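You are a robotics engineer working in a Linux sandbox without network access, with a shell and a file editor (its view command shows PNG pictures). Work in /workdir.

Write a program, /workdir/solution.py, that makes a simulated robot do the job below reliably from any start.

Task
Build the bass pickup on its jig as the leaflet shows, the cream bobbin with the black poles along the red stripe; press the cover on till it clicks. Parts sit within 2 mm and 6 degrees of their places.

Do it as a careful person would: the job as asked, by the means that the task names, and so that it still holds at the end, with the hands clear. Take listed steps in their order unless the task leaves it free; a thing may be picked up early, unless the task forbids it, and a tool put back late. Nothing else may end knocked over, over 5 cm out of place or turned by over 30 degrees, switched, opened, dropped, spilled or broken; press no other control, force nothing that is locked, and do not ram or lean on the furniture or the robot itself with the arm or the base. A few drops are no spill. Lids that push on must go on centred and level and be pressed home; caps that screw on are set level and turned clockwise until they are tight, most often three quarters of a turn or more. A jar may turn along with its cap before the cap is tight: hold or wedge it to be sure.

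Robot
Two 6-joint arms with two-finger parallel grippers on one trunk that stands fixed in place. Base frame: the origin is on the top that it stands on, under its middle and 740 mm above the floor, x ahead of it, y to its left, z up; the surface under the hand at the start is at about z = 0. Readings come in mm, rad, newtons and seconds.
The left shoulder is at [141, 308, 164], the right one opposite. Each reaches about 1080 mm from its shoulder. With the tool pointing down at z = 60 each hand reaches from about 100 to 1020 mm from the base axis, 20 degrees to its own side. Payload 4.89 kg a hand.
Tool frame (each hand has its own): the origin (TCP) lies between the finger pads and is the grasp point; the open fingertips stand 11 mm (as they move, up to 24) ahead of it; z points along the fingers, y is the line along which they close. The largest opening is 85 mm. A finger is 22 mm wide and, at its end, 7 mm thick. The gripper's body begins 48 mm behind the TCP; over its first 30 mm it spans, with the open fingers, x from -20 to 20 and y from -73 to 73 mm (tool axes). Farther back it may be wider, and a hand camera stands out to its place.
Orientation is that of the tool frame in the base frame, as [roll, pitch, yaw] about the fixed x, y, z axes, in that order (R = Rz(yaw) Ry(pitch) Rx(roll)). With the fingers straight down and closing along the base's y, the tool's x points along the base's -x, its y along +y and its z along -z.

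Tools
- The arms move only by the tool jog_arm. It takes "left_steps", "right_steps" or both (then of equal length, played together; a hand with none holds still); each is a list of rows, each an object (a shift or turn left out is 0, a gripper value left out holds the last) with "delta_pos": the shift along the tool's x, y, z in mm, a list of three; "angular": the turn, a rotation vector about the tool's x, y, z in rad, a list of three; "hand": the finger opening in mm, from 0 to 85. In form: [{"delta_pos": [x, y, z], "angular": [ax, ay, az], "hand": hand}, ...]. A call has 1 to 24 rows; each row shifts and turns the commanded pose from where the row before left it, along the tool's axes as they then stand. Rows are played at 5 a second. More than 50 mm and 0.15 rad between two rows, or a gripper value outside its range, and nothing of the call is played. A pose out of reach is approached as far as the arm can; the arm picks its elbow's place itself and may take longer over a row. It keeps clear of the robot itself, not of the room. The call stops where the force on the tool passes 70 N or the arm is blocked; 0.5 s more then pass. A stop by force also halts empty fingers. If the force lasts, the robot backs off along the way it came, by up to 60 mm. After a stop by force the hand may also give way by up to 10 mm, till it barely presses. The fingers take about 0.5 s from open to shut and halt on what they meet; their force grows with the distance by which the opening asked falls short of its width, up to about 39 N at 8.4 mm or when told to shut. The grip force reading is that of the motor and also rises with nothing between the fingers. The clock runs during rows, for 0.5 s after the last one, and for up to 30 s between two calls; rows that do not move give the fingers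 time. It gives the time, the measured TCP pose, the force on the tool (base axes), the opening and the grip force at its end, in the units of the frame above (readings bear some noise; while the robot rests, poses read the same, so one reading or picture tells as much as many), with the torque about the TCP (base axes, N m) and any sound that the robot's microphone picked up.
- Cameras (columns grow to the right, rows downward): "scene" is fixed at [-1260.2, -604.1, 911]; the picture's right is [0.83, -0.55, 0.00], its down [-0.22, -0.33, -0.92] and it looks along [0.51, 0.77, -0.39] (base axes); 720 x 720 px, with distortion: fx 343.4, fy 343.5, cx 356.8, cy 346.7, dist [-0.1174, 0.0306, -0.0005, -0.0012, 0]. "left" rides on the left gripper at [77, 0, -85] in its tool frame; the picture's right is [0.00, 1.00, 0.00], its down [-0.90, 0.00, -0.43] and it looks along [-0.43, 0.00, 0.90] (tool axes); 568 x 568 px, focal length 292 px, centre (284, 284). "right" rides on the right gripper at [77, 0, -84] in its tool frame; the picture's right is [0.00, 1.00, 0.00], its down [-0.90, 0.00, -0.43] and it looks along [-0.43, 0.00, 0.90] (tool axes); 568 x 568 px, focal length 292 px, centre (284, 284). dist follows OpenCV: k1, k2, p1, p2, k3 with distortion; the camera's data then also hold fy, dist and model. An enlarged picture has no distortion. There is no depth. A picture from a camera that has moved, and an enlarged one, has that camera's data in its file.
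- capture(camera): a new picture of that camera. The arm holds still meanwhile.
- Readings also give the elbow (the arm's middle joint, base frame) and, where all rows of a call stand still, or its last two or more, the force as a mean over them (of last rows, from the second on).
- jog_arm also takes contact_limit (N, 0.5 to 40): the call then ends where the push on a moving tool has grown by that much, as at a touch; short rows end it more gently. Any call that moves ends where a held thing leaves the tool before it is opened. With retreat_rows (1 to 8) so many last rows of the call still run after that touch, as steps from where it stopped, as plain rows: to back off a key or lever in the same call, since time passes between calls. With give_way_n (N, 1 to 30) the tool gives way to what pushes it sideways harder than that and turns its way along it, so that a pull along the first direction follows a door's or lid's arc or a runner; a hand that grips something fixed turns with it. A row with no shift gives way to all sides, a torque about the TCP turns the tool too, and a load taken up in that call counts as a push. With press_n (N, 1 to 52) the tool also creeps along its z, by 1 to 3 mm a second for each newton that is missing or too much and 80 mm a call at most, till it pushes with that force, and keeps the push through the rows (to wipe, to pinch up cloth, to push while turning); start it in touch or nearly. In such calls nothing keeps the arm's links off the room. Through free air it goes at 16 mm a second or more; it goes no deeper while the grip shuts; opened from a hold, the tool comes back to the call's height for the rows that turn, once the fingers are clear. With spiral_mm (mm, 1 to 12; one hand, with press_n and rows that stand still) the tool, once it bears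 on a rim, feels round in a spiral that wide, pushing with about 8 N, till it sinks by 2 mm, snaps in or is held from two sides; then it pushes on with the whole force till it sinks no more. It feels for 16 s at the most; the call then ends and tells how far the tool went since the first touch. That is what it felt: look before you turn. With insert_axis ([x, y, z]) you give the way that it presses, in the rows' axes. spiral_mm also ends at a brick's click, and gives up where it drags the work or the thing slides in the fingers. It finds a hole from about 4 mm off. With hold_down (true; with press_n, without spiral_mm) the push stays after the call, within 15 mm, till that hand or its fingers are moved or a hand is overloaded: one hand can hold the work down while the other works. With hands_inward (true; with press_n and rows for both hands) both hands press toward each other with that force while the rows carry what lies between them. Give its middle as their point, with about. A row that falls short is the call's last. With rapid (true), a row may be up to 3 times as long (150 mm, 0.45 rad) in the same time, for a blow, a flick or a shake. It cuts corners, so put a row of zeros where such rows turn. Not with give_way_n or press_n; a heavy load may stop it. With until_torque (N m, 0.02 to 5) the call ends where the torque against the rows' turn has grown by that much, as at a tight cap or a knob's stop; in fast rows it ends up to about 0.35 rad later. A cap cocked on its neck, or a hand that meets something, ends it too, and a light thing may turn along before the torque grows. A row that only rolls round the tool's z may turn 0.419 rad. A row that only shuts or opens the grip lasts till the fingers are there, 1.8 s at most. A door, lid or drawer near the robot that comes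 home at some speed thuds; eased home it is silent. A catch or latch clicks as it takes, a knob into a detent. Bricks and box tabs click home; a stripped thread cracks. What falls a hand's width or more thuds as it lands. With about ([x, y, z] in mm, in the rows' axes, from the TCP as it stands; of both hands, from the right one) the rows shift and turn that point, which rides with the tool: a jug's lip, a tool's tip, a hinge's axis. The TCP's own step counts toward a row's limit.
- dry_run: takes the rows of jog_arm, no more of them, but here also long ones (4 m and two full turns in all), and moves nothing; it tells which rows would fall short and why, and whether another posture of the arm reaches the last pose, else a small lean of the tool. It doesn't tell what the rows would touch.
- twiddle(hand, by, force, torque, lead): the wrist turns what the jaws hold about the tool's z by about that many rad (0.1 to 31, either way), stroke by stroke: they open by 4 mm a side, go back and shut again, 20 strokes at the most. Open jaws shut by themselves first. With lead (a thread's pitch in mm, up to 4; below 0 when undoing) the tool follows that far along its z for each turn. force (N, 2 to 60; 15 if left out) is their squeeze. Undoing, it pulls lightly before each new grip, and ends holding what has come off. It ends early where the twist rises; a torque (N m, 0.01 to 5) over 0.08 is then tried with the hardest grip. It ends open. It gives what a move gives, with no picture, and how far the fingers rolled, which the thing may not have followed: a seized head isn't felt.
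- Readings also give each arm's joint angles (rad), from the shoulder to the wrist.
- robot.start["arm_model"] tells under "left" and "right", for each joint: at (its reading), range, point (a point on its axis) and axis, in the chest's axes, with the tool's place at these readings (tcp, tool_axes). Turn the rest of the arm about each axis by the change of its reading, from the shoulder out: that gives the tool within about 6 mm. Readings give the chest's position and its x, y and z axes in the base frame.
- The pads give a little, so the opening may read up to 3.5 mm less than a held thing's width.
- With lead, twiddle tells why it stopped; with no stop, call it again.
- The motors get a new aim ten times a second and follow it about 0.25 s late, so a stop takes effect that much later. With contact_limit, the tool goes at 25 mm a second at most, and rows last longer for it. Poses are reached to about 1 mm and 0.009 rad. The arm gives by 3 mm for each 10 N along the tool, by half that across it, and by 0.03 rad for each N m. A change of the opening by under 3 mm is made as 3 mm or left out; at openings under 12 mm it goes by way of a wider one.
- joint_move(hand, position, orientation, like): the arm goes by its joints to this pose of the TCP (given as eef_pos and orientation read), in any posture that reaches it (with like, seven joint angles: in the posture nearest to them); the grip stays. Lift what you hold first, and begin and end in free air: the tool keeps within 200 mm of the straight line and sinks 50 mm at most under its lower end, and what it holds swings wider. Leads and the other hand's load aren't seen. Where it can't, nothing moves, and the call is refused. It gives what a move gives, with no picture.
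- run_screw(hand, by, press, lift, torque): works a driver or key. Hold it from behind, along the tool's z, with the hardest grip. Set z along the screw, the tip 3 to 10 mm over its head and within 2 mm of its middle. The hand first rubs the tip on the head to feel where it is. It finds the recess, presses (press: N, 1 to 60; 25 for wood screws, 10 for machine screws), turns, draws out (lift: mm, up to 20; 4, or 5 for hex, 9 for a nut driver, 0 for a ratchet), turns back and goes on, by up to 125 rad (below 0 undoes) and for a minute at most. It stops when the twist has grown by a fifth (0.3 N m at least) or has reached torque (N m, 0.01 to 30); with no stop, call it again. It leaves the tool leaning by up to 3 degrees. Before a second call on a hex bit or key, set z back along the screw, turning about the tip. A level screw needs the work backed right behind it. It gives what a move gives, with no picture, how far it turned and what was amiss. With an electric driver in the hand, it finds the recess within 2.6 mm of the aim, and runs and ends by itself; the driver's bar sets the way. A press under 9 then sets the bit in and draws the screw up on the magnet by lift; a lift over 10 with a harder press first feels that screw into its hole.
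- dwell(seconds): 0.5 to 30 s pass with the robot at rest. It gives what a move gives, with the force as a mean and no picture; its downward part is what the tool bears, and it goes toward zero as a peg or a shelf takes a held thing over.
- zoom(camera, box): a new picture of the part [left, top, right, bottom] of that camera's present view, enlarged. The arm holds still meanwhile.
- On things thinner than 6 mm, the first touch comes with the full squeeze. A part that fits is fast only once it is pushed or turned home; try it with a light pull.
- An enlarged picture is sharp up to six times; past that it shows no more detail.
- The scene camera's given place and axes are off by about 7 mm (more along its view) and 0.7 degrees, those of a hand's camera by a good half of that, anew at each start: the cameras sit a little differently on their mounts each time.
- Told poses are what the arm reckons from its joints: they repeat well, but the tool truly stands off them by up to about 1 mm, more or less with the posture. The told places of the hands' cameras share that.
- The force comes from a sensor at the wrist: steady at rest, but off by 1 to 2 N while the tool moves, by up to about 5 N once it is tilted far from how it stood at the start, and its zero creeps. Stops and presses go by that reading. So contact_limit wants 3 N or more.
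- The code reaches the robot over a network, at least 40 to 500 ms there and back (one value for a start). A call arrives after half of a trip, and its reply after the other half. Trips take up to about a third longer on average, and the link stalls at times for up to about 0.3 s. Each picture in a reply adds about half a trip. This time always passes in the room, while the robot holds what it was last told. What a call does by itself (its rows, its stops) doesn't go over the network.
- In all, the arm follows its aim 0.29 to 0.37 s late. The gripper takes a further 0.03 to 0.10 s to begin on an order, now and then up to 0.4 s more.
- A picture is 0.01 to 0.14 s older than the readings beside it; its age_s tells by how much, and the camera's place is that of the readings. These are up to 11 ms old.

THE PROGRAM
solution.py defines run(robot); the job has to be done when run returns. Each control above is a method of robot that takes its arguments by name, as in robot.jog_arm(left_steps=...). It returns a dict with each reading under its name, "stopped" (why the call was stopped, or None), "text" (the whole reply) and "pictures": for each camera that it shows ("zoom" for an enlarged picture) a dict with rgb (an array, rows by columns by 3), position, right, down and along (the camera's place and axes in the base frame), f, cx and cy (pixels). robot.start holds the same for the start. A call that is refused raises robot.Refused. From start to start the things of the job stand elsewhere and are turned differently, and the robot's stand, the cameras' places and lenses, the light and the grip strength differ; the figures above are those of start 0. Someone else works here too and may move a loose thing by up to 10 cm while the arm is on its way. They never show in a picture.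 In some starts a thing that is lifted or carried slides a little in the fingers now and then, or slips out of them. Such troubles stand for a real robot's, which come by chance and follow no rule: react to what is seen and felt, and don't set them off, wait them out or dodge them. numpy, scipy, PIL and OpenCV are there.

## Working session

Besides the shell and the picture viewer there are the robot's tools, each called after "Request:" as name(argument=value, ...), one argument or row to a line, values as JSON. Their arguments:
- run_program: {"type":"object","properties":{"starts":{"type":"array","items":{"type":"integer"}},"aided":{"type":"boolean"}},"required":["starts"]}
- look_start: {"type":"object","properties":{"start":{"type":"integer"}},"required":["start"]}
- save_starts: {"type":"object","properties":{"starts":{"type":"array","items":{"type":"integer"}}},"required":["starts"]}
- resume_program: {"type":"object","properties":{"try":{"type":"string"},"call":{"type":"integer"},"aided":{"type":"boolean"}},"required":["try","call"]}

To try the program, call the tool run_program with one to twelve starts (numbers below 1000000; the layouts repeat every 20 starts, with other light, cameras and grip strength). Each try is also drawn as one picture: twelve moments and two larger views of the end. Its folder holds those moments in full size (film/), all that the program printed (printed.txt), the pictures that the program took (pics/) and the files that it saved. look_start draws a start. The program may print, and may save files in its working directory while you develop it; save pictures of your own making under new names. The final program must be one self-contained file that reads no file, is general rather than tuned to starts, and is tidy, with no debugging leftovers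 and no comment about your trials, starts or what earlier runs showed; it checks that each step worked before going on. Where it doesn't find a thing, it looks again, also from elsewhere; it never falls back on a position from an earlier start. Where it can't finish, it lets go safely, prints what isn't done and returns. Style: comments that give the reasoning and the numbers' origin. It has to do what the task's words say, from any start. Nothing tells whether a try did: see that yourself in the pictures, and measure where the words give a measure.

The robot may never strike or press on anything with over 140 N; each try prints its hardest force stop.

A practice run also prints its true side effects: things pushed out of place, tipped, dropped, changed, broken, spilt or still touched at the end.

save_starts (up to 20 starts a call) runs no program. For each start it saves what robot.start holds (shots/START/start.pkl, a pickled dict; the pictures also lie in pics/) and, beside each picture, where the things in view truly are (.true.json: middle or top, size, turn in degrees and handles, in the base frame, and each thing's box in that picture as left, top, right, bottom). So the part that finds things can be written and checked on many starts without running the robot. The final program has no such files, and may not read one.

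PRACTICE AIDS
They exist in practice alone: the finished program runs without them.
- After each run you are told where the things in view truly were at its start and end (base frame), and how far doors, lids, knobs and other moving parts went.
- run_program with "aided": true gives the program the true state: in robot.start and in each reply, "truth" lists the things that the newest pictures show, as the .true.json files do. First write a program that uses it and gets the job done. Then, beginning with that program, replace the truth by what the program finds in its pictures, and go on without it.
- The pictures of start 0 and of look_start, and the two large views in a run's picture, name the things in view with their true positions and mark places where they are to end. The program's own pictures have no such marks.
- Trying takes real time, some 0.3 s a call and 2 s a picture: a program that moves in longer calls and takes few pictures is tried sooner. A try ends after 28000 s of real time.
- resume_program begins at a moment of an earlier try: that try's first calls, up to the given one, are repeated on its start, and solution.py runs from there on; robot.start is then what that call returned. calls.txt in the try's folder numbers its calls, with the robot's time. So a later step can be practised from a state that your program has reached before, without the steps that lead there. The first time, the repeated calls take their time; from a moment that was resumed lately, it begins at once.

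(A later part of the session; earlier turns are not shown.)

```bash
cd /workdir && cat src/a_head.py src/b_geometry.py src/c_vision.py
```

```text
"""Build a bass pickup on its jig, in the leaflet's order.

    1. baseplate onto the jig's two pins
    2. both bobbins into its pockets, the cream one along the red stripe
    3. silver poles into the black bobbin, then black poles into the cream one
    4. cover on top, pressed till it clicks

Things are found by matching the edges of their known shapes in the pictures of
the hand cameras, which are first calibrated on the jig. Each part is looked at
again just before it is gripped, once more in the fingers, and when it is in
place; whatever is not where it should be is searched for anew.

Lengths are in mm, angles in rad, forces in N. Every frame, the hand's too, is
upright when its angles are zero: x ahead, y to the left, z up.
"""
import contextlib
import copy
import math

import cv2
import numpy as np
from scipy.optimize import least_squares
from scipy.spatial.transform import Rotation

# The workpieces, as measured in enlarged pictures. A part's frame lies in the
# middle of its underside, with x along its length.
TRAY = (89.5, 49.3, 9.0)        # baseplate without its ears
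WALL, FLOOR = 2.0, 3.0
EAR_SPAN, EAR_WIDTH = 120.0, 16.0
EAR_HOLE = 4.8
BOBBIN = (85.0, 21.0, 13.0)
BOBBIN_HOLE = 9.7
COVER = (90.2, 49.8, 9.4)
COVER_HOLE = 10.6
POLE_RADIUS, POLE_LENGTH, POLE_CHAMFER = 4.75, 17.0, 0.7
HOLES = (-28.5, -9.5, 9.5, 28.5)    # along a bobbin
ROW = 11.8                      # a bobbin's distance from the pickup's middle

# The fixture. The jig's frame lies in the middle of its top, with x along the
# line of the pins and y away from the red stripe.
JIG = (139.0, 78.0)
JIG_TOP = 29.0                  # above the table
PIN_X, PIN_RADIUS, PIN_HEIGHT = 52.5, 2.0, 8.0
STRIPE = (120.0, 7.0)
STRIPE_Y, STRIPE_Z = -34.0, 0.4
BOARD_TOP = 9.0
DECK = JIG_TOP + FLOOR + BOBBIN[2]      # the top of the bobbins in their pockets


# ---------------------------------------------------------------- geometry

def wrap(angle, period=2 * math.pi):
    """The equal angle that lies nearest to zero."""
    return (angle + period / 2) % period - period / 2


def unit(vectors):
    return vectors / np.linalg.norm(vectors, axis=-1, keepdims=True)


class Pose:
    """A frame: its origin p and its axes, the columns of R."""

    def __init__(self, p, R):
        self.p, self.R = np.array(p, float), R

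    @classmethod
    def of(cls, x=0.0, y=0.0, z=0.0, yaw=0.0, pitch=0.0, roll=0.0):
        return cls([x, y, z], Rotation.from_euler('ZYX', [yaw, pitch, roll]).as_matrix())

    def __matmul__(self, other):
        """Another frame, or points, given in this frame's axes."""
        if isinstance(other, Pose):
            return Pose(self.p + self.R @ other.p, self.R @ other.R)
        return self.p + np.asarray(other, float) @ self.R.T

    def inverse(self):
        return Pose(-self.p @ self.R, self.R.T)

    def shifted(self, offset):
        """Shifted along the base's axes."""
        return Pose(self.p + offset, self.R)

    def nudged(self, six):
        """Shifted along and turned about its own axes."""
        return self @ Pose(six[:3], Rotation.from_rotvec(six[3:6]).as_matrix())

    @property
    def yaw(self):
        return math.atan2(self.R[1, 0], self.R[0, 0])

    @property
    def tilt(self):
        return math.acos(min(1.0, self.R[2, 2]))


# An edge is an array of rows [point, tangent]. Outlines run anticlockwise and
# holes clockwise, so the material always lies to the left of the tangent.

def segment(a, b, spacing=2.0):
    a, b = np.array(a, float), np.array(b, float)
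    count = max(2, int(np.linalg.norm(b - a) / spacing))
    along = (np.arange(count)[:, None] + 1) / (count + 1)
    return np.hstack([a + (b - a) * along, np.tile(unit(b - a), (count, 1))])


def arc(x, y, z, radius, count, start=0.0, sweep=2 * math.pi):
    angle = start + sweep * (np.arange(count) + 0.5) / count
    cos, sin, way = np.cos(angle), np.sin(angle), np.sign(sweep)
    return np.stack([x + radius * cos, y + radius * sin, np.full(count, z),
                     -way * sin, way * cos, np.zeros(count)], axis=1)


def hole(x, y, z, diameter, count=16):
    return arc(x, y, z, diameter / 2, count, sweep=-2 * math.pi)


def rectangle(x, y, z, length, width, spacing=2.0):
    """A negative width makes it run clockwise."""
    corners = [(x + i * length / 2, y + j * width / 2, z)
               for i, j in ((-1, -1), (1, -1), (1, 1), (-1, 1))]
    return np.vstack([segment(corners[i - 1], corners[i], spacing) for i in range(4)])


def bobbin_edges():
    length, width, top = BOBBIN
    x, r = (length - width) / 2, width / 2
    return np.vstack([segment((-x, -r, top), (x, -r, top), 3), segment((x, r, top), (-x, r, top), 3),
                      arc(x, 0, top, r, 12, -math.pi / 2, math.pi),
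                      arc(-x, 0, top, r, 12, math.pi / 2, math.pi)]
                     + [hole(at, 0, top, BOBBIN_HOLE) for at in HOLES])


def cover_edges():
    length, width, top = COVER
    return np.vstack([rectangle(0, 0, top, length, width, 3)]
                     + [hole(x, y, top, COVER_HOLE, 12) for x in HOLES for y in (-ROW, ROW)])


def baseplate_edges():
    length, width, top = TRAY
    edges = [rectangle(0, 0, top, length, width, 3)]
    for side in (-1, 1):
        edges.append(rectangle(0, side * ROW, top, length - 2 * WALL, 1.5 * WALL - width / 2, 4))
        root, end, y = side * (length / 2 + 4), side * EAR_SPAN / 2, side * EAR_WIDTH / 2
        corners = [(root, -y, FLOOR), (end, -y, FLOOR), (end, y, FLOOR), (root, y, FLOOR)]
        edges += [segment(a, b, 1.5) for a, b in zip(corners, corners[1:])]
        edges.append(hole(side * PIN_X, 0, FLOOR, EAR_HOLE))
    return np.vstack(edges)


def pole_edges(eye):
    """What an eye at this place in the pole's frame sees of it. The frame lies
    in the pole's middle, with z along its axis."""
    up = math.copysign(1, eye[2])
    face, rim = up * POLE_LENGTH / 2, up * (POLE_LENGTH / 2 - POLE_CHAMFER)
    bearing, aside = math.atan2(eye[1], eye[0]), math.hypot(eye[0], eye[1])
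    slant = math.atan2(aside, abs(eye[2] - face))
    edges = [arc(0, 0, rim, POLE_RADIUS, 12, bearing - math.pi / 2, math.pi)]
    if slant < 0.8:     # the far half of a 45 degree chamfer is still in sight
        edges.append(arc(0, 0, rim, POLE_RADIUS, 12, bearing + math.pi / 2, math.pi))
    else:               # and from here on, the chamfer at the other end
        edges.append(arc(0, 0, -face, POLE_RADIUS - POLE_CHAMFER, 10, bearing - 1.2, 2.4))
    if slant < 1.45:
        edges.append(arc(0, 0, face, POLE_RADIUS - POLE_CHAMFER, 20))
    else:
        edges.append(arc(0, 0, face, POLE_RADIUS - POLE_CHAMFER, 10, bearing - 1.2, 2.4))
    if slant > 0.15:    # the side shows
        half = math.acos(POLE_RADIUS / aside)
        for way in (-1, 1):
            x, y = (POLE_RADIUS * f(bearing + way * half) for f in (math.cos, math.sin))
            edges.append(segment((x, y, way * -rim), (x, y, way * rim), 1 / math.sin(slant)))
        edges.append(arc(0, 0, -rim, POLE_RADIUS, 12, bearing - half, 2 * half))
    return np.vstack(edges)


def seen_from(shape, pose, eye):
    """Points and tangents, in the base frame, of a shape: its edges, or a
    function that gives them for the place of the eye."""
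    edges = shape(pose.inverse() @ eye) if callable(shape) else shape
    return pose @ edges[:, :3], edges[:, 3:] @ pose.R.T


class Box:
    """A block, given by two corners in some frame."""

    def __init__(self, frame, low, high):
        self.pose = frame @ Pose.of(*np.add(low, high) / 2)
        self.half = np.abs(np.subtract(high, low)) / 2
        self.top = self.pose.p[2] + np.abs(self.pose.R[2]) @ self.half

    def lattice(self, counts, grown=0.0):
        axes = [np.linspace(-half, half, count) for half, count in zip(self.half + grown, counts)]
        return self.pose @ np.stack(np.meshgrid(*axes), axis=-1).reshape(-1, 3)

    def sides(self):
        """Its four upright faces, as thin blocks."""
        x, y, z = self.half
        return [Box(self.pose, (i * x, j * y, -z), (-j * x, i * y, z)) for i in (-1, 1) for j in (-1, 1)]

    def distance(self, points):
        """How far each point is outside the block; below zero inside it."""
        beyond = np.abs(self.pose.inverse() @ points) - self.half
        return np.linalg.norm(np.maximum(beyond, 0), axis=-1) + np.minimum(beyond.max(axis=-1), 0)


def round_block(frame, radius, bottom, top):
    """An upright cylinder, as the four boxes that make up an octagon."""
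    return [Box(frame @ Pose.of(yaw=turn), (-radius, -0.414 * radius, bottom), (radius, 0.414 * radius, top))
            for turn in np.arange(4) * math.pi / 4]


def fingertip(opening):
    """How far the fingertips stand ahead of the TCP. They swing on 57 mm links:
    11 mm ahead when open, as the data sheet says, and 24.6 by touch when nearly shut."""
    return 11.0 + 57.15 * (math.sqrt(1 - (opening / 114.3 - 0.094) ** 2) - 0.759)


def finger_boxes(hand, opening):
    """The pads, the fingers behind them, their links and the palm."""
    inner, tip = opening / 2, -fingertip(opening)
    boxes = []
    for side in (-1, 1):
        boxes += [Box(hand, (-11, side * inner, tip), (11, side * (inner + 7.5), tip + 7)),
                  Box(hand, (-11, side * inner, tip + 7), (11, side * (inner + 14), tip + 41)),
                  Box(hand, (-19, side * inner, tip + 41), (19, side * (inner / 2 + 42), 48)),
                  Box(hand, (-20, 0, 48), (20, side * 73, 80))]
    return boxes


STRIPE_SIDES, STRIPE_ENDS = (edges[np.abs(edges[:, 3 + axis]) > 0.5] for axis, edges in enumerate(
    rectangle(0, STRIPE_Y, STRIPE_Z, *STRIPE, spacing) for spacing in (2.0, 1.0)))
STRIPE_EDGES = np.vstack([STRIPE_SIDES, STRIPE_ENDS])
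BASEPLATE_EDGES, BOBBIN_EDGES, COVER_EDGES = baseplate_edges(), bobbin_edges(), cover_edges()


# ------------------------------------------------------------------ vision

def sample(image, pixels):
    pixels = pixels.astype(np.float32)
    return cv2.remap(image, pixels[..., 0], pixels[..., 1], cv2.INTER_LINEAR,
                     borderMode=cv2.BORDER_REPLICATE)


def told_pose(picture):
    axes = np.array([picture['right'], picture['down'], picture['along']]).T
    return Pose(picture['position'], Rotation.from_matrix(axes).as_matrix())


class View:
    """A hand camera's picture, with the pose that it was taken from."""

    def __init__(self, picture, correction):
        self.rgb = np.asarray(picture['rgb'], np.float32)
        # On a log scale an edge is as strong in a shadow as in the light; the
        # 30 keeps the grain of black things from being blown up.
        self.tone = np.log(cv2.GaussianBlur(self.rgb, (0, 0), 1.0) + 30)
        self.f = picture['f']
        self.centre = np.array([picture['cx'], picture['cy']]) - 0.5
        self.told = told_pose(picture)
        self.camera = self.told.nudged(correction)
        self.open = np.zeros(self.rgb.shape[:2], np.uint8)    # 1 where the picture is to be used
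        self.open[3:-3, 3:-3] = 1

    def without(self, boxes, grown=1.0):
        """The same view, blind where these blocks show in it."""
        other = copy.copy(self)
        other.open = self.open.copy()
        for box in boxes:
            points = box.lattice((5, 5, 5), grown)
            points = points[(points - self.camera.p) @ self.camera.R[:, 2] > 15]
            if len(points):
                cv2.fillConvexPoly(other.open, cv2.convexHull(np.rint(self.project(points)).astype(np.int32)), 0)
        return other

    def unlike(self, before, z):
        """The same view, blind where the level z looks as it did from nearly the same place."""
        pixels = np.moveaxis(np.indices(self.open.shape)[::-1], 0, -1)
        change = self.tone - sample(before.tone, before.project(self.on_plane(pixels, z)))
        changed = np.abs(change - np.median(change)).max(axis=-1) > 0.15    # grain reaches a third of that
        # Thin lines are only edges that have shifted a little.
        changed = cv2.erode(changed.astype(np.uint8) & self.open, np.ones((7, 7)))
        other = copy.copy(self)
        other.open = self.open & cv2.dilate(changed, np.ones((35, 35)))
        return other

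    def project(self, points):
        local = (points - self.camera.p) @ self.camera.R
        return self.centre + self.f * local[..., :2] / np.maximum(local[..., 2:], 1e-6)

    def on_plane(self, pixels, z):
        """The points at height z that these pixels show."""
        flat = (np.asarray(pixels, float) - self.centre) / self.f
        rays = np.concatenate([flat, np.ones_like(flat[..., :1])], axis=-1) @ self.camera.R.T
        return self.camera.p + rays * (z - self.camera.p[2]) / rays[..., 2:]

    def pixel_size(self, point):
        return float(np.linalg.norm(point - self.camera.p)) / self.f

    def shows(self, points):
        column, row = np.moveaxis(np.clip(np.rint(self.project(points)), 0, len(self.open) - 1), -1, 0)
        return self.open[row.astype(int), column.astype(int)] > 0

    def grey(self, points):
        """The brightness, from 1 to 255, at a grid of points."""
        return np.maximum(sample(self.rgb.mean(axis=-1), self.project(points)), 1)

    def from_above(self, centre, half, cell):
        """The level square around a point, redrawn in cells as seen from straight
        above. Gives the tones and the cells' places; rows follow x, columns y."""
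        steps = np.arange(-half, half + 1) * cell
        grid = centre + np.stack(np.meshgrid(steps, steps, [0.0], indexing='ij'), axis=-1)[:, :, 0]
        blur = 0.5 * cell / self.pixel_size(centre)
        tone = cv2.GaussianBlur(self.tone, (0, 0), blur) if blur > 0.7 else self.tone
        return sample(tone, self.project(grid)), grid


def edge_directions(tone):
    """The direction of the colour edge at each cell, as the cosine and sine of
    twice its angle, so that dark on light equals light on dark. The length
    runs from 0 on plain ground to 1 at a strong edge."""
    tone = cv2.GaussianBlur(tone, (0, 0), 0.7)
    along_x, along_y = np.gradient(tone, axis=(0, 1))
    xx, yy, xy = ((a * b).sum(axis=-1) for a, b in
                  ((along_x, along_x), (along_y, along_y), (along_x, along_y)))
    # A step in tone of 0.025 a cell is just clear of grain and wood figure, but shadows
    # reach that too; a quarter of the length is kept for edges that are much stronger.
    weight = 0.75 / (xx + yy + 0.025 ** 2) + 0.25 / (xx + yy + 0.2 ** 2)
    return np.dstack([yy - xx, -2 * xy]) * weight[..., None]


def matches(view, shape, pose, radius, turns=(0.0,), cell=1.0, allowed=None, count=1, apart=12.0):
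    """Slide a shape over its level, up to radius either way, turned by each of the
    turns. Gives the best few (score, pose); the score is 1 if all edges show as they
    should. allowed tells for an array of places whether the shape may lie there."""
    eye, stencils = view.camera.p, []
    level = seen_from(shape, pose, eye)[0][:, 2].max()
    anchor = np.array([*pose.p[:2], level])
    for turn in turns:
        turned = Pose(pose.p, Pose.of(yaw=turn).R @ pose.R)
        points, tangents = seen_from(shape, turned, eye)
        flat = view.on_plane(view.project(points), level)
        ahead = view.on_plane(view.project(points + 0.1 * tangents), level) - flat
        stencils.append((turned.R, (flat - anchor)[:, :2] / cell, 2 * np.arctan2(ahead[:, 1], ahead[:, 0])))
    size = int(max(np.abs(offsets).max() for _, offsets, _ in stencils)) + 2
    tone, grid = view.from_above(anchor, int(radius / cell) + size, cell)
    field = (edge_directions(tone) * view.shows(grid)[..., None]).astype(np.float32)
    places = grid[size:-size, size:-size] - anchor + pose.p
    maps = []
    for _, offsets, angles in stencils:
        stencil = np.zeros((2 * size + 1, 2 * size + 1, 2), np.float32)
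        rows, columns = np.rint(offsets + size).astype(int).T
        np.add.at(stencil, (rows, columns), np.stack([np.cos(angles), np.sin(angles)], axis=1))
        maps.append(cv2.matchTemplate(field, stencil, cv2.TM_CCORR) / len(angles))
    scores, best_turn = np.max(maps, axis=0), np.argmax(maps, axis=0)
    if allowed is not None:
        scores[~allowed(places)] = -1
    found = []
    for _ in range(count):
        at = np.unravel_index(scores.argmax(), scores.shape)
        found.append((float(scores[at]), Pose(places[at], stencils[best_turn[at]][0])))
        scores[np.linalg.norm(places - places[at], axis=-1) < apart] = -1
    return found


def slopes(view, points, tangents, reach):
    """How fast the tone changes along a line across each expected edge point, so many pixels
    either way. Gives the points' pixels, the lines' directions, the steps along them and the slopes."""
    pixels = view.project(points)
    along = unit(view.project(points + 0.1 * tangents) - pixels)
    across = along[:, ::-1] * [-1, 1]
    steps = np.arange(-reach - 1, reach + 1.01, 0.5)
    lines = pixels[:, None] + steps[:, None] * across[:, None]
    profile = sum(sample(view.tone, lines + side * along[:, None]) for side in (-1.5, 0, 1.5)) / 3
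    return pixels, across, steps[1:-1], np.linalg.norm(profile[:, 2:] - profile[:, :-2], axis=-1)


def trace(view, points, tangents, reach):
    """Search across each expected edge point for the real edge. Gives where
    it is, its normal, and whether there is a clear one."""
    pixels, across, steps, slope = slopes(view, points, tangents, reach)
    before, here, after = slope[:, :-2], slope[:, 1:-1], slope[:, 2:]
    # Of several edges, a near one is preferred to a somewhat stronger far one.
    merit = here * ((here >= before) & (here >= after)) / (1 + 2 * (steps[1:-1] / reach) ** 2)
    at = np.arange(len(points)), merit.argmax(axis=1)
    curve = np.minimum(before[at] - 2 * here[at] + after[at], -1e-9)
    offset = steps[1:-1][at[1]] + 0.25 * np.clip((before[at] - after[at]) / curve, -1, 1)
    return pixels + across * offset[:, None], across, merit[at] > 0.012


LEVEL = np.array([3, 3, 0.05, 0.001, 0.001, 0.05])      # the spread of what can only slide and turn
FREE = np.array([3, 3, 5, 0.1, 0.1, 0.05])              # and of what may also lie aslant


def refine(views, shape, guess, spread, reach=2.0):
    """The pose at which a shape's edges best lie on those in the views. spread
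    is how far the guess may be off, along and about its own axes; reach, in mm,
    is how far the first search for the edges goes."""
    state = np.zeros(7)
    # Blur makes bright things look larger; the seventh unknown is that growth, in pixels.
    spread = np.append(spread, 0.5)
    for narrowing in (1.0, 0.6, 0.35, 0.2):
        pose, traced = guess.nudged(state * spread), []
        for view in views:
            points, tangents = seen_from(shape, pose, view.camera.p)
            pixels = max(2.0, narrowing * reach / view.pixel_size(pose.p))
            found, across, clear = trace(view, points, tangents, pixels)
            clear &= view.shows(points)
            traced.append((view, pose.inverse() @ points[clear], found[clear], across[clear],
                           max(0.5, pixels / 4)))

        def misfit(trial):
            moved = guess.nudged(trial * spread)
            errors = [(((view.project(moved @ points) - found) * across).sum(axis=1)
                       + trial[6] * spread[6]) / scale for view, points, found, across, scale in traced]
            # Cauchy's loss, for the edges alone: a wrong edge soon stops pulling.
            errors = np.concatenate(errors)
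            return np.concatenate([np.sign(errors) * np.sqrt(np.log1p(errors ** 2)), trial])

        state = least_squares(misfit, state, method='lm', max_nfev=80).x
    return guess.nudged(state * spread)


def support(view, shape, pose, slack=0.35, least=0.3):
    """The share of a shape's visible edge that has a picture's edge within slack mm."""
    points, tangents = seen_from(shape, pose, view.camera.p)
    seen = view.shows(points)
    if seen.mean() < least:
        return 0.0
    pixels = max(1.0, slack / view.pixel_size(pose.p))
    found, across, clear = trace(view, points[seen], tangents[seen], 2 * pixels + 0.5)
    offsets = ((found - view.project(points[seen])) * across).sum(axis=1)
    # Here too the whole shape may look larger or smaller by some tenths of a pixel.
    return max(float((clear & (np.abs(offsets - growth) < pixels)).mean()) for growth in np.linspace(-0.6, 0.6, 5))


def crispness(view, shape, pose):
    """The share of a shape's edge that shows as a sharp one; that of a shadow is some mm wide."""
    points, tangents = seen_from(shape, pose, view.camera.p)
    _, _, steps, slope = slopes(view, points, tangents, 7)
    peak = slope[:, np.abs(steps) <= 2].max(axis=1)
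    return float(((peak > 0.02) & (peak > 4 * np.percentile(slope, 25, axis=1)) & view.shows(points)).mean())
```

```bash
cd /workdir && cat src/d_bench.py src/d_finding.py src/d_things.py
```

```text
# --------------------------------------------------------------- the bench

class Bench:
    """All that stands fixed: the parts board with the jig, the leaflet and the mast.
    The figures are those of the board, measured from its jig."""

    BOARD = ((-230, -115), (230, 175))
    LEVELS = (0.0, BOARD_TOP, 17.0, JIG_TOP)    # table, board, holders and rests, jig
    LEAFLET_FOOT = 188.0        # it leans away from there, 265 high over 193

    def __init__(self, jig):
        self.frame = Pose.of(*jig.p[:2], 0, jig.yaw)
        (x0, y0), (x1, y1) = self.BOARD

        def block(low, high):
            return Box(self.frame, low, high)

        self.board = block((x0, y0, -50), (x1, y1, BOARD_TOP))
        self.table = Box(Pose.of(), (-2000, -2000, -100), (2000, 2000, 0))
        self.rim = block((x0 + 1.5, y0 + 1.5, 0), (x1 - 1.5, y1 - 1.5, BOARD_TOP)).sides()
        self.holders = [block((side * 112.5, -72.5, BOARD_TOP), (side * 192.5, 7.5, 17)) for side in (-1, 1)]
        self.rests = [block((x - 4, 73, BOARD_TOP), (x + 4, 137, 17)) for x in (-179, -131)]
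        slope = self.frame @ Pose.of(y=self.LEAFLET_FOOT, roll=math.atan2(265, 193))
        self.leaflet = Box(slope, (-245, 0, -150), (245, 330, 0))
        self.mast = [*round_block(Pose.of(), 58, 0, 45), *round_block(Pose.of(), 42, 0, 95),
                     Box(Pose.of(), (-70, -28, 90), (78, 28, 106)), Box(Pose.of(), (-30, -22, 100), (35, 22, 900))]
        self.put_jig(jig)

    def put_jig(self, pose, bobbins=False):
        """The jig stands loose on the board. Once both bobbins are in, their top is ground too."""
        self.jig = Box(pose, (-JIG[0] / 2, -JIG[1] / 2, BOARD_TOP - JIG_TOP), (JIG[0] / 2, JIG[1] / 2, 0))
        x, y = BOBBIN[0] / 2, ROW + BOBBIN[1] / 2
        self.grounds = [self.table, self.board, self.jig, *self.holders,
                        *[Box(pose, (-x, -y, 0), (x, y, DECK - JIG_TOP))] * bobbins]
        self.fixtures = [self.jig, *self.holders, *self.rests, self.leaflet, *self.mast]
        # What of them has edges like a pole's: all but the bare tops, on which one may have been dropped.
        self.clutter = [*self.rests, self.leaflet, *self.mast, *self.jig.sides(),
                        Box(pose, (-STRIPE[0] / 2, STRIPE_Y - STRIPE[1] / 2, 0), (STRIPE[0] / 2, STRIPE_Y + STRIPE[1] / 2, 0)),
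                        *(Box(pose, (x - 2, -2, 0), (x + 2, 2, PIN_HEIGHT)) for x in (-PIN_X, PIN_X))]
        for holder in self.holders:
            self.clutter += holder.sides() + [Box(holder.pose, (x - 5, y - 5, 3), (x + 5, y + 5, 4))
                                              for x in (-22, 22) for y in (-22, 22)]

    def ground(self, point):
        """The height that something at this place would rest on."""
        return max(box.top for box in self.grounds if box.distance(np.array([*point[:2], box.top - 1])) < 0)


# ---------------------------------------------------------- finding things

def in_red(view):
    """The view with redness for its tone: about 0.9 on the stripe, and 0.2 or less on wood, brass and steel."""
    red, green, blue = np.moveaxis(view.tone, -1, 0)
    other = copy.copy(view)
    other.tone = np.dstack([red - green - np.maximum(green - blue, 0)] * 3)
    return other


def find_jig(view):
    """The jig's pose from its stripe, or None."""
    red = in_red(view).tone[..., 0]
    level = JIG_TOP + STRIPE_Z
    count, labels = cv2.connectedComponents((red > max(0.25, 0.5 * np.percentile(red, 99.9))).astype(np.uint8))
    for label in np.argsort(-np.bincount(labels.ravel(), minlength=count))[1:6]:
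        patch = view.on_plane(np.argwhere(labels == label)[:, ::-1], level)[:, :2]
        corners = cv2.boxPoints(cv2.minAreaRect(patch.astype(np.float32)))
        short, long = sorted(np.diff(corners[:3], axis=0), key=np.linalg.norm)
        scale = STRIPE[0] / np.linalg.norm(long)
        if abs(scale - 1) > 0.15 or not 3 < np.linalg.norm(short) < 12:
            continue
        # Its length tells its distance better than a camera does that is not calibrated yet.
        middle = view.camera.p + scale * (np.append(corners.mean(axis=0), level) - view.camera.p)
        # The stripe looks the same both ways round; the jig's outline tells which is right.
        outline = rectangle(0, 0, 0, *JIG)
        ways = [Pose.of(*middle, math.atan2(long[1], long[0]) + turn) @ Pose.of(0, -STRIPE_Y, -STRIPE_Z)
                for turn in (0, math.pi)]
        return max(ways, key=lambda way: matches(view, outline, way, 4, cell=2.0)[0][0])
    return None


def calibrate(views):
    """The correction to the camera's told pose (in its own axes) with which all
    views agree on the stripe, and the jig's pose. None if they do not agree."""
    traced, jig = [], None
    for view in views:
        rough = find_jig(view)
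        if rough is None:
            continue
        red, jig = in_red(view), jig or Pose.of(*rough.p[:2], JIG_TOP, rough.yaw)
        rough = rough if rough.R[0] @ jig.R[0] > 0 else rough @ Pose.of(y=2 * STRIPE_Y, yaw=math.pi)
        # Each view is traced by itself first, as they still differ by up to 15 mm.
        rough = refine([red], STRIPE_EDGES, rough, [5, 5, 10, 0.01, 0.03, 0.05], reach=3.0)
        points, tangents = seen_from(STRIPE_EDGES, rough, None)
        found, across, clear = trace(red, points, tangents, 3.0)
        clear &= view.shows(points)
        traced.append((view, STRIPE_EDGES[clear, :3], found[clear], across[clear]))
    if len(traced) < len(views) - 1:
        return None

    def misfit(trial):
        moved = jig.nudged([trial[6], trial[7], 0, 0, 0, trial[8]])
        errors = []
        for view, points, found, across in traced:
            view.camera = view.told.nudged(trial)
            errors.append(((view.project(moved @ points) - found) * across).sum(axis=1) + trial[9])
        return np.concatenate(errors)

    best = least_squares(misfit, np.zeros(10), loss='soft_l1', f_scale=0.3, x_scale='jac')
    jig = jig.nudged([best.x[6], best.x[7], 0, 0, 0, best.x[8]])
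    # The ends are judged by themselves: short as they are, they alone fix the distance.
    for edges in (STRIPE_SIDES, STRIPE_ENDS):
        print('   calibration', np.array([support(in_red(view), edges, jig, 0.6) for view in views]))  #dev
        if np.mean([support(in_red(view), edges, jig, 0.6) for view, *_ in traced]) < 0.8:
            return None
    return best.x[:6], jig


def pole_top_edges(eye):
    """A standing pole, with little weight on its side: a silver one mirrors the ground there."""
    edges = pole_edges(eye)
    top = edges[:, 2] >= POLE_LENGTH / 2 - POLE_CHAMFER - 1e-6
    return np.vstack([edges[top], edges[~top][::3]])


def lying_silver_edges(eye):
    """A lying pole, with its frame's x downward, whose flanks mirror the ground and vanish in it.
    What shows instead are the two lines where it mirrors the horizon."""
    edges, end = pole_edges(eye), math.copysign(POLE_LENGTH / 2 - POLE_CHAMFER, eye[2])
    lines = []
    for way in (-1, 1):
        angle = (math.atan2(eye[1], eye[0]) % (2 * math.pi) + math.pi + way * math.pi / 2) / 2
        x, y = POLE_RADIUS * math.cos(angle), POLE_RADIUS * math.sin(angle)
        lines.append(segment((x, y, way * -end), (x, y, way * end), 0.7))
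    return np.vstack([edges[np.abs(edges[:, 5]) < 0.9], *lines])


def pole_guesses(place, ground):
    """(shape, pose, turns, spread) for a pole that stands, and for a black and a silver one that lie, at a place."""
    lying = (Pose.of(*place[:2], ground + POLE_RADIUS, pitch=math.pi / 2), np.arange(18) * math.pi / 18,
             [0.05, 1, 1, 0.1, 0.001, 0.001])
    return ((pole_top_edges, Pose.of(*place[:2], ground + POLE_LENGTH / 2), (0.0,), [1, 1, 0.05, 0.001, 0.001, 0.001]),
            (pole_edges, *lying), (lying_silver_edges, *lying))


def pole_candidates(view, bench):
    """(score, place) of all that may be a pole, in a view that is blind to the known things."""
    found, tile = [], 90
    corners = np.array([[i, j, 0] for i in (-1, 0, 1) for j in (-1, 0, 1)]) * tile / 2
    rimless = view.without(bench.rim, 3.0)      # the board's rim looks like a lying pole's sides
    for x in np.arange(-90, 600, tile):
        for y in np.arange(-540, 600, tile):
            middle = np.array([x, y, 0.0])
            # Beyond 50 degrees from the plumb line the picture gets too coarse.
            near = np.linalg.norm((middle - view.camera.p)[:2]) < 1.2 * view.camera.p[2]
            if near and view.shows(middle + corners).any():
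                for shape, pose, turns, _ in pole_guesses(middle, min(bench.ground(middle), BOARD_TOP)):
                    found += matches(rimless if pose.tilt else view, shape, pose, tile / 2, turns[::2], count=4)
    return [(score, pose.p) for score, pose in found if score > 0.3]


def find_pole(view, bench, place, radius, sight=None):
    """The best (score, pose) of a pole, standing or lying, near a place in an enlarged view.
    sight is the line (eye, direction) along which it was seen from elsewhere."""
    def best_on(level, around, reach):
        # Its shadow and its chamfer give good matches 1 or 2 mm beside the right one; sharpness decides.
        found = []
        for shape, guess, turns, spread in pole_guesses(view.on_plane(view.project(around), level + 7), level):
            for score, pose in matches(view, shape, guess, reach, turns, cell=0.5, count=5, apart=0.9):
                pose = refine([view], shape, pose, spread, reach=0.6)
                found.append(((score + crispness(view, shape, pose)) / 2, pose))
        return max(found, key=lambda entry: entry[0])

    levels = (*bench.LEVELS, DECK)
    first = min(levels, key=lambda level: abs(level + 7 - place[2]))
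    score, pose = best_on(first, place, radius)

    # One picture only gives a line of sight. The pole is where that line meets ground of
    # the right height; near an edge two levels may do, and the other line of sight decides.
    def doubt(level):
        spot = view.on_plane(view.project(pose.p), pose.p[2] - first + level)
        aside = np.linalg.norm(np.cross(spot - sight[0], sight[1])) if sight else 0.0
        grounded = [abs(bench.ground(spot + step) - level) < 1 for step in arc(0, 0, 0, 2, 4)[:, :3]]
        return 20 * (not any(grounded)) + min(aside, 10) + abs(level - first) / 9

    level = min(levels, key=doubt)
    return (score, pose) if level == first else best_on(level, pose.p, 5.0)


def pole_shade(view, pose):
    """Above 0 for a silver pole, below for a black one. The top does not tell, as a black one glares grey."""
    eye = pose.inverse() @ view.camera.p
    bearing, up = math.atan2(eye[1], eye[0]), np.sign(eye[2])
    # The chamfer mirrors the room: a silver one at 57 of 255 or more, a black one at under 35.
    chamfer = arc(0, 0, up * (POLE_LENGTH - POLE_CHAMFER) / 2, POLE_RADIUS - POLE_CHAMFER / 2, 32,
                  bearing - math.pi / 2, math.pi)[None, :, :3]
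    shade = math.log(np.percentile(view.grey(pose @ chamfer), 25) / 45)
    if math.hypot(eye[0], eye[1]) < 0.25 * abs(eye[2]):
        return shade
    # The side mirrors the ground: a silver one at 0.7 of its brightness or more, a black one at under 0.55.
    angle, along = np.meshgrid(bearing + np.linspace(-0.8, 0.8, 9), np.linspace(-5, 4, 7))
    normals = np.stack([np.cos(angle), np.sin(angle), 0 * angle], axis=-1) @ pose.R.T
    side = pose.p + POLE_RADIUS * normals + np.multiply.outer(up * along, pose.R[:, 2])
    if pose.tilt < 0.8:
        # The very spots that it mirrors: by the board's edge the ground is light on one side and dark on the other.
        rays = side - view.camera.p
        rays -= 2 * (rays * normals).sum(axis=-1, keepdims=True) * normals
        ground, share = side + rays * (pose.p[2] - POLE_LENGTH / 2 - side[..., 2:]) / rays[..., 2:], 50
    else:
        # A lying one mirrors the lamps along its back, so its darker parts count.
        ground, share = (pose.p + arc(0, 0, -POLE_RADIUS, 16, 32)[:, :3])[None], 25
    if view.shows(side).mean() < 0.5 or view.shows(ground).mean() < 0.4:
        return shade
    pole, around = (view.grey(points)[view.shows(points)] for points in (side, ground))
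    return shade + math.log(np.percentile(pole, share) / np.median(around) / 0.63)


def bobbin_shade(view, pose):
    """Above 0 for the cream bobbin, below for the black one, from its top between the holes."""
    between = np.array([[[x, y, BOBBIN[2]] for x in (-19, 0, 19) for y in (-6, 0, 6)]])
    return math.log(np.median(view.grey(pose @ between)) / 100)


def copper_end(view, pose):
    """1 or -1: the end of a bobbin at which the winding shows inside the last hole."""
    eye, red = pose.inverse() @ view.camera.p, in_red(view).tone[..., 0]

    def lining(end):
        x = end * HOLES[-1]
        far = math.atan2(-eye[1], x - eye[0])
        wall = np.array([arc(x, 0, BOBBIN[2] - depth, BOBBIN_HOLE / 2, 7, far - 0.8, 1.6)[:, :3] for depth in (3, 4.5, 6)])
        return np.median(sample(red, view.project(pose @ wall)))

    print('   lining %.2f %.2f' % (lining(1), lining(-1)))  #dev
    return max((1, -1), key=lining)


def flat_candidates(view, kind):
    """(score, pose) of the likeliest places for a flat part in a wide view."""
    middle = view.on_plane(np.array([0.5, 0.35]) * len(view.open), BOARD_TOP)
    allowed = None
    if kind is BASEPLATE:
        # Its straight edges could be anything's, but brass is yellower than any wood:
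        # green over blue is 0.5 or more in tone, the table's and the holders' under 0.46.
        yellow = cv2.blur(view.tone[..., 1] - view.tone[..., 2], (9, 9))
        limit = np.percentile(yellow[view.open > 0], 90) + 0.1

        def allowed(places):
            return sample(yellow, view.project(places)) > limit
    return matches(view, kind.edges, Pose.of(*middle), 1.1 * view.camera.p[2], np.arange(36) * math.pi / 36,
                   cell=2.0, allowed=allowed, count=3)


def find_flat(view, bench, kind, guess, radius, turn):
    """The best (support, pose) of a flat part near a guess, in an enlarged view. It may
    lie on any level from the table to the jig, or aslant across the board's edge."""
    turns = np.arange(-turn, turn + 0.01, 0.035)
    rough = []
    for z in (guess.p[2], *np.arange(0, JIG_TOP + 10, 4.5)):
        start = Pose(view.on_plane(view.project(guess.p), z), guess.R)
        # A row of holes also fits one hole off, so the search goes that far along it.
        rough += matches(view, kind.edges, start, 22, turns,
                         allowed=lambda places: np.abs((start.inverse() @ places)[..., 1]) < radius)
    best = (0.0, guess)
    for _, pose in sorted(rough, key=lambda found: -found[0])[:3]:
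        # A wide reach finds a tilted part, but may be drawn off by other edges.
        for start in (pose, refine([view], kind.edges, pose, FREE, 3.0)):
            fit = refine([view], kind.edges, start, FREE, 1.0)
            best = max(best, (support(view, kind.edges, fit), fit), key=lambda found: found[0])
    # One picture tells height and tilt only roughly, so flat on a known level is preferred.
    score, pose = best
    level = min(bench.LEVELS, key=lambda z: abs(z - pose.p[2]))
    top = view.on_plane(view.project(pose @ [0, 0, kind.size[2]]), level + kind.size[2])
    flat = refine([view], kind.edges, Pose.of(*top[:2], level, pose.yaw), LEVEL, reach=1.5)
    flat_score = support(view, kind.edges, flat)
    return (flat_score, flat) if flat_score > score - 0.12 else best


# ------------------------------------------------------- things and steps

class Kind:
    def __init__(self, name, size, edges, top, sure, shade=None):
        self.name, self.size, self.edges = name, size, edges
        self.top = top      # the height of its top in its own frame
        self.sure = sure    # the score that shadows and other things' edges do not reach
        self.shade = shade  # tells its colour, if there are two


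BASEPLATE = Kind('baseplate', TRAY, BASEPLATE_EDGES, TRAY[2], 0.55)
COIL = Kind('bobbin', BOBBIN, BOBBIN_EDGES, BOBBIN[2], 0.66, bobbin_shade)
LID = Kind('cover', COVER, COVER_EDGES, COVER[2], 0.66)
POLE = Kind('pole', (2 * POLE_RADIUS, 2 * POLE_RADIUS, POLE_LENGTH), pole_edges, POLE_LENGTH / 2, 0.47, pole_shade)


class Thing:
    def __init__(self, kind, pose, view):
        self.kind, self.pose = kind, pose
        self.sight = view.camera.p, unit(pose.p - view.camera.p)
        self.shades = []        # from each look: above 0 speaks for a light colour, below for black
        self.failures = 0
        self.note_colour(view)

    @property
    def light(self):
        """Cream or silver rather than black, by the last and closest looks; None if its kind has one colour."""
        return bool(np.median(self.shades[1:][-3:] or self.shades) > 0) if self.shades else None

    def may_be(self, light):
        """The first look is from afar, and may mistake the colour."""
        return len(self.shades) < 2 or self.light == light

    @property
    def lying(self):
        return self.kind is POLE and abs(self.pose.R[2, 2]) < 0.7

    def boxes(self, pose=None):
        pose = pose or self.pose
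        half = np.array(self.kind.size) / 2
        if self.kind is POLE:
            return [Box(pose, -half, half)]
        boxes = [Box(pose, half * [-1, -1, 0], half * [1, 1, 2])]
        if self.kind is BASEPLATE:
            boxes.append(Box(pose, (-EAR_SPAN / 2, -EAR_WIDTH / 2, 0), (EAR_SPAN / 2, EAR_WIDTH / 2, FLOOR)))
        return boxes

    def note_colour(self, view):
        if self.kind.shade:
            self.shades.append(self.kind.shade(view, self.pose))


DEPTH = 7.0     # of a grasp: most of a flat part's side, with 2 mm left under the fingertips


class Step:
    """A part of the pickup and its seat.

    hosts   the earlier steps whose parts carry it; none for the jig
    place   its seat in their frame
    entry   how high over its seat it meets the rim that it has to pass
    under   how high over the jig there is something under the fingertips
    depth   how far down from its top the fingers take it
    """

    def __init__(self, name, kind, light, hosts, place, entry, under, depth=DEPTH):
        self.name, self.kind, self.light, self.hosts = name, kind, light, hosts
        self.place, self.entry, self.under, self.depth = Pose.of(*place), entry, under, depth


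POCKET = TRAY[2] - FLOOR
STEPS = [
    Step('baseplate', BASEPLATE, None, (), (0, 0, 0), PIN_HEIGHT, 0),
    Step('cream bobbin', COIL, True, (0,), (0, -ROW, FLOOR), POCKET, TRAY[2]),
    # One finger comes down on the first bobbin, so the second is taken by its very top.
    Step('black bobbin', COIL, False, (0,), (0, ROW, FLOOR), POCKET, FLOOR + BOBBIN[2], depth=3.7),
    *(Step('silver pole', POLE, True, (2,), (x, 0, POLE_LENGTH / 2), BOBBIN[2], FLOOR + POLE_LENGTH) for x in HOLES),
    *(Step('black pole', POLE, False, (1,), (x, 0, POLE_LENGTH / 2), BOBBIN[2], FLOOR + POLE_LENGTH) for x in HOLES),
    Step('cover', LID, None, (1, 2), (0, 0, POCKET), BOBBIN[2] - POCKET, 0),
]
```

```bash
cd /workdir && cat src/e_arm.py src/f_grasps.py src/f_hold.py
```

```text
# -------------------------------------------------------------------- arms

TOOL_AXES = np.diag([-1.0, 1.0, -1.0])      # the robot's tool frame in the upright hand frame
SHOULDER_OFFSET = 135.0                     # the arm's plane passes its base this far aside
GIVE = 0.3                                  # mm for each N along the tool, by the data sheet


class Unfinished(Exception):
    """The job cannot be carried on."""


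class Setback(Exception):
    """Something is not as expected, and the step has to be begun again."""


class Arm:
    """One arm with its gripper and camera."""

    def __init__(self, robot, side):
        self.robot, self.side = robot, side
        self.sign = 1 if side == 'left' else -1
        self.base = np.array(robot.start['arm_model'][side]['point'][0][:2])
        self.foot = round_block(Pose.of(*self.base), 76, 0, 100)
        self.reading = robot.start
        self.clicked = False            # whether a catch was heard to take
        self.bias = np.zeros(3)         # from the tool's readings to the places that the camera gives
        self.correction = np.zeros(6)   # from the camera's told pose to its true one
        # Rows count from the commanded pose, which the robot does not tell, so it is tracked here.
        self.aim = self.state(self.pose)
        self.lens = robot.start['pictures'][side]
        self.mount = self.pose.inverse() @ told_pose(self.lens)

    @property
    def pose(self):
        R = Rotation.from_euler('xyz', self.reading[self.side + '_orientation']).as_matrix()
        return Pose(self.reading[self.side + '_eef_pos'] + self.bias, R @ TOOL_AXES)

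    @property
    def aimed(self):
        return Pose.of(*self.aim)

    @property
    def opening(self):
        return self.reading[self.side + '_opening']

    @property
    def force(self):
        return np.array(self.reading[self.side + '_force'])

    def heading(self, point):
        """The hand's yaw at this point with the last joint in the middle of its range."""
        x, y = point[:2] - self.base
        return math.atan2(y, x) + self.sign * math.asin(min(1.0, SHOULDER_OFFSET / math.hypot(x, y)))

    def winding(self, hand):
        """How far the last joint is from there."""
        return abs(wrap(hand.yaw - self.heading(hand.p)))

    def boxes(self):
        """Its foot and the shoulder's housing, which swings round with the first joint."""
        frame = Pose.of(*self.base, 0, -self.sign * self.reading[self.side + '_joint angles'][0])
        return [*self.foot, Box(frame, (-58, self.sign * 60, 110), (58, -self.sign * 205, 220))]

    def wrist(self, hand):
        """The middles of the three housings behind the hand; the figures are the arm model's."""
        centre = hand @ [0, 0, 242]
        heading = self.heading(centre)
        left = np.array([-math.sin(heading), math.cos(heading), 0])
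        inner = centre - 100 * unit(np.cross(left, hand.R[:, 2]))
        return np.array([centre, inner, inner + self.sign * 127 * left])

    def state(self, pose):
        """[x, y, z, yaw, pitch, roll], with the yaw that the wrist can wind to."""
        yaw, pitch, roll = Rotation.from_matrix(pose.R).as_euler('ZYX')
        middle = self.heading(pose.p)
        return np.array([*pose.p, middle + wrap(yaw - middle), pitch, roll])

    def path(self, goals, step, turn=0.14):
        """Rows that lead through the goals, and the state after each row."""
        rows, states = [], [self.aim]
        for goal in goals:
            start, change = states[-1], self.state(goal) - states[-1]
            count = math.ceil(max(np.linalg.norm(change[:3]) / step, np.abs(change[3:]).sum() / turn, 1))
            for i in range(1, count + 1):
                states.append(start + change * i / count)
                move = Pose.of(*states[-2]).inverse() @ Pose.of(*states[-1])
                rows.append({'delta_pos': (TOOL_AXES @ move.p).tolist(),
                             'angular': (TOOL_AXES @ Rotation.from_matrix(move.R).as_rotvec()).tolist()})
        return rows, states[1:]

    def reaches(self, *goals):
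        rows, _ = self.path(goals, step=300, turn=0.8)
        reply = self.robot.dry_run(**{self.side + '_steps': rows})
        return 'fall short' not in reply['text']

    def play(self, rows, **options):
        self.reading = self.robot.jog_arm(**{self.side + '_steps': rows}, **options)
        self.clicked |= any(line.startswith('heard') and ('snap' in line or 'click' in line)
                            for line in self.reading['text'].splitlines())
        if 'out of reach' in self.reading['text']:
            self.aim = self.state(self.pose)
            raise Setback('the %s arm did not reach its goal' % self.side)
        return self.reading['stopped']

    def follow(self, goals, step=45.0, opening=None, **options):
        """Go through the goals in straight lines. Tells whether that was played to its end."""
        rows, states = self.path(goals, step)
        if opening is not None:
            rows[0]['hand'] = float(opening)
        rows += [{}, {}]    # the arm comes to rest, and the force is given as a mean
        for first in range(0, len(rows), 24):
            if self.play(rows[first:first + 24], **options):
                self.aim = self.state(self.pose)
                return False
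        self.aim = states[-1]
        return True

    def move(self, *goals, step=45.0, opening=None):
        """A move through free air."""
        played = self.follow(goals, step, opening)
        off = self.state(self.pose) - self.aim
        print('      move', off[:3], np.degrees(off[3:]), self.reading['stopped'] or '')  #dev
        if not played:
            raise Setback(self.reading['stopped'])
        # The joints stop on a grid, up to 1.5 mm and 0.012 rad from the aim. What is common to several
        # moves is an error in the tracked aim, so a part is taken over each time; all of it if it is large.
        self.aim = self.aim + off * (1.0 if np.linalg.norm(off[:3]) > 4 or np.abs(off[3:]).max() > 0.03 else 0.35)

    def feel(self, goal, limit=3.0, step=0.7):
        """Go straight toward a goal until something is touched. Tells whether it was."""
        start, line = self.aim, self.state(goal) - self.aim
        if self.follow([goal], step, contact_limit=limit):
            return False
        self.aim = start + line * ((self.pose.p - start[:3]) @ line[:3]) / (line[:3] @ line[:3])
        return True

    def rub(self, radius, force):
        """Press along the fingers, and meanwhile go once round a circle."""
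        rows, _ = self.path([self.aimed @ Pose.of(x, y) for x, y, *_ in arc(0, 0, 0, radius, 12)] + [self.aimed], step=3)
        self.play([{}] * 2 + rows + [{}] * 2, press_n=force)
        self.aim = self.state(self.pose @ Pose.of(z=-GIVE * force))

    def press_till_click(self, limit):
        """Press down by 5 N more at a time: all at once, the force spreads the fingers. One step follows the click."""
        before = self.force[2]
        for _ in range(14):
            last = self.clicked
            self.follow([self.aimed.shifted([0, 0, -5 * GIVE])], step=0.8)
            print('   press', self.pose.p, self.force, self.opening, self.clicked)  #dev
            if last or self.force[2] - before > limit:
                break

    def grip(self, opening):
        self.play([{'hand': float(opening)}])
        return self.opening

    def view_of(self, picture):
        view = View(picture, self.correction)
        view.hand = view.told @ self.mount.inverse()    # steadier than the tool's own reading
        return view.without(finger_boxes(view.hand, self.opening))

    def zoom(self, across, down, share):
        """An enlarged picture; its middle and its size are given as shares of the whole one."""
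        size = len(self.lens['rgb'])
        edge = int(size * np.clip(share, 1 / 6, 1))     # past six times there is no more detail
        left, top = (int(np.clip(at * size - edge / 2, 0, size - edge)) for at in (across, down))
        return self.view_of(self.robot.zoom(camera=self.side, box=[left, top, left + edge, top + edge])['pictures']['zoom'])

    def look(self, point=None, width=None):
        """A picture: all of it, or enlarged to so many mm around a point."""
        if point is None:
            return self.view_of(self.robot.capture(camera=self.side)['pictures'][self.side])
        x, y, z = (self.pose @ self.mount).nudged(self.correction).inverse() @ point
        f, cx, cy = (self.lens[key] / len(self.lens['rgb']) for key in ('f', 'cx', 'cy'))
        # Off the picture's middle a thing is drawn longer.
        return self.zoom(cx + f * x / z, cy + f * y / z, f * width * math.hypot(x, y, z) / z ** 2)


# ------------------------------------------------------------------ grasps

def hand_points(opening):
    """Points all over the gripper, in its frame, and the room that each should have."""
    hand, points, room = Pose.of(), [], []
    # The pads go right down beside things; farther up the model is rougher.
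    parts = [(box, (0.7, 2.0, 3.0, 5.0)[i % 4], (3, 5, 10, 14)[i % 4])
             for i, box in enumerate(finger_boxes(hand, opening))]
    parts += [(box, 6.0, 20) for box in (*round_block(hand, 42, 72, 260),         # body and wrist
                                         Box(hand, (-98, -20, 64), (-40, 20, 125)))]    # camera and its stalk
    for box, needed, spacing in parts:
        points.append(box.lattice(np.ceil(2 * box.half / spacing).astype(int) + 1))
        room.append(np.full(len(points[-1]), needed))
    return np.vstack(points), np.concatenate(room)


def has_room(arm, hands, opening, obstacles):
    """Whether the gripper and the wrist are clear of the obstacles at all these poses of the hand."""
    points, room = hand_points(opening)
    points = np.vstack([np.vstack([hand @ points, arm.wrist(hand)]) for hand in hands])
    room = np.tile(np.append(room, [70.0] * 3), len(hands))
    for box in obstacles:
        low = points[:, 2] - room < box.top
        if (box.distance(points[low]) < room[low]).any():
            return False
    return True


class Grasp:
    """A way to take a thing: the hand's pose in its frame, and how wide to open.
    The cost says how much less it is liked than the plainest one."""

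    def __init__(self, tips, width, gap, cost):
        self.hand = tips @ Pose.of(z=fingertip(width))
        self.width, self.opening, self.cost = width, width + 2 * gap, cost


STEEP = math.radians(65)    # at this pitch the gripper's body still clears the ground by 13 mm
TURNS = np.arange(16) * math.pi / 8
LEANS = (0, 0.26, -0.26, 0.44, -0.44, 0.6, -0.6)
ASIDES = (0, -6, 6, -8.5, 8.5)      # along the pads; with the last they clear a wall that a pole touches by 2 mm


def flat_grasps(kind, depth, gap):
    for along in (0, -8, 8, -16, 16, -24, 24):
        for deep in {depth, min(depth, 3.7)}:
            for yaw in (0, math.pi):
                yield Grasp(Pose.of(along, 0, kind.top - deep, yaw), kind.size[1], gap, abs(along) / 4 + 3 * (depth - deep))


def standing_grasps(depth, gap):
    # Near the mast or its own foot the hand has to lean. The pole is then taken
    # near the pads' lower corner, which leaves as much of it free as upright.
    for lean in LEANS:
        for yaw in TURNS:
            for deep in (depth, depth - 1.5):
                tips = Pose.of(z=POLE.top - deep + 1.5 * abs(lean), yaw=yaw, pitch=lean)
                for aside in [-6 * np.sign(lean)] if lean else ASIDES:
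                    yield Grasp(tips @ Pose.of(x=aside), 2 * POLE_RADIUS, gap,
                                abs(aside) + (4 + 10 * abs(lean)) * (lean != 0) + 2 * (depth - deep))


def steep_grasps(pose, gap):
    """A lying pole is taken by one end in the pads' lower corner, with the hand nearly flat.
    A quarter turn later it stands, and its foot is 2.7 mm lower than the other corner."""
    for axis in (pose.R[:, 2], -pose.R[:, 2]):
        level = pose.inverse() @ Pose.of(*pose.p, math.atan2(axis[1], axis[0]))
        corner = level @ Pose.of(POLE.top - 5, 0, 1.1 - POLE_RADIUS, pitch=STEEP)
        yield Grasp(corner @ Pose.of(x=-11), 2 * POLE_RADIUS, gap, 0)


def lying_grasps(pose, gap):
    """From above: good for carrying it to where there is more room. Beside a wall the fingers have to close
    along that wall, however the pole lies; it then turns between them, or is held by two corners."""
    axis = pose.R[:, 2]
    for skew in TURNS:
        level = pose.inverse() @ Pose.of(*pose.p, math.atan2(axis[1], axis[0]) + skew)
        across, along = abs(math.cos(skew)), abs(math.sin(skew))
        for lean in LEANS:
            # A leaning pad has its lower corner at the pole. Any pad may keep a little aside from a wall.
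            way = np.sign(lean)
            for aside in (way, 2.3 * way) if lean else ASIDES:
                tips = level @ Pose.of(aside, 0, 1.2 - POLE_RADIUS, pitch=lean) @ Pose.of(x=-11 * way)
                yield Grasp(tips, 2 * POLE_RADIUS * across + POLE_LENGTH * along, gap,
                            15 + 4 * along + 6 * (across * along > 0.1) + 15 * abs(lean) + abs(aside) / 4)


def grasps_of(thing, pose, depth):
    """All grasps worth trying on a thing at this pose."""
    for gap, tight in ((5.0, 0), (3.0, 2)):
        if thing.kind is not POLE:
            grasps = flat_grasps(thing.kind, depth, gap)
        elif pose.tilt < 0.8:
            grasps = standing_grasps(depth, gap)
        else:
            grasps = [*steep_grasps(pose, gap), *lying_grasps(pose, gap)]
        for grasp in grasps:
            grasp.cost += tight
            yield grasp


class Hold:
    """A thing in the fingers, which have just shut on it."""

    def __init__(self, arm, thing):
        self.arm, self.thing, self.width = arm, thing, arm.opening
        self.inside = arm.pose.inverse() @ thing.pose   # its pose in the hand's frame
        self.inside.p[1] = 0.0                          # the fingers draw it to their middle
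        x, _, z = self.inside.R[:, 2]
        self.endwise = thing.kind is POLE and abs(z) > 0.7      # so that the hand can stand it up
        if self.endwise:
            # A pole has no front, so its frame is turned to suit the hand.
            self.inside.R = Pose.of(pitch=math.atan(x / z)).R

    @property
    def pose(self):
        return self.arm.pose @ self.inside

    @property
    def kept(self):
        return abs(self.arm.opening - self.width) < 3

    @property
    def reach(self):
        """How far it hangs below the TCP when the hand is upright."""
        return -min(box.lattice((2, 2, 2))[:, 2].min() for box in self.thing.boxes(self.inside))

    def hand_for(self, pose):
        return pose @ self.inside.inverse()

    def check(self):
        if not self.kept:
            raise Setback('the %s slipped out' % self.thing.kind.name)

    def see(self, view):
        """Renew the thing's pose in the hand. Between flat pads it can slide and nod, but hardly turn otherwise."""
        edges, before = self.thing.kind.edges, view.hand @ self.inside
        # A pole is too small to show its distance; that is left to the touch.
        sink = 0.2 if self.thing.kind is POLE else 1.0

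        def fitted(guess, sink=sink, nod=0.04):
            pose = refine([view], edges, guess, [2, 1, sink, 0.005, nod, 0.01], reach=1.5)
            return support(view, edges, pose), pose

        score, pose = fitted(before)
        change = before.inverse() @ pose
        if self.thing.kind is not POLE and abs(change.p[2]) < 1.5 and change.tilt < 0.02:
            # The picture tells the distance to 1 % only. Unless it has slid, the grasp tells it better.
            score, pose = fitted(before, 0.03, 0.001)
        if score < 0.8:     # it may have slid by more than the fit reaches
            slid = [view.hand @ Pose(self.inside.p - [0, 0, drop], Pose.of(pitch=nod).R @ self.inside.R)
                    for drop in (0, 2.5) for nod in np.arange(-3, 4) * 0.08]
            rough = sorted((matches(view, edges, guess, 8, cell=0.5)[0] for guess in slid), key=lambda found: -found[0])
            other = max((fitted(guess) for _, guess in rough[:3]), key=lambda found: found[0])
            score, pose = other if other[0] > score + 0.08 else (score, pose)
        print('   held %.2f' % score, six(view.hand.inverse() @ pose), 'was', six(self.inside)[[0, 2, 4]])  #dev
        if score > 0.5:
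            self.inside = view.hand.inverse() @ pose
        return score > 0.5

    def felt(self, lower):
        """The touch says that it hangs so much lower than was thought: farther along the line of sight, then."""
        sight = self.inside.p - self.arm.mount.p
        self.inside = self.inside.shifted(sight * lower / -sight[2])
```

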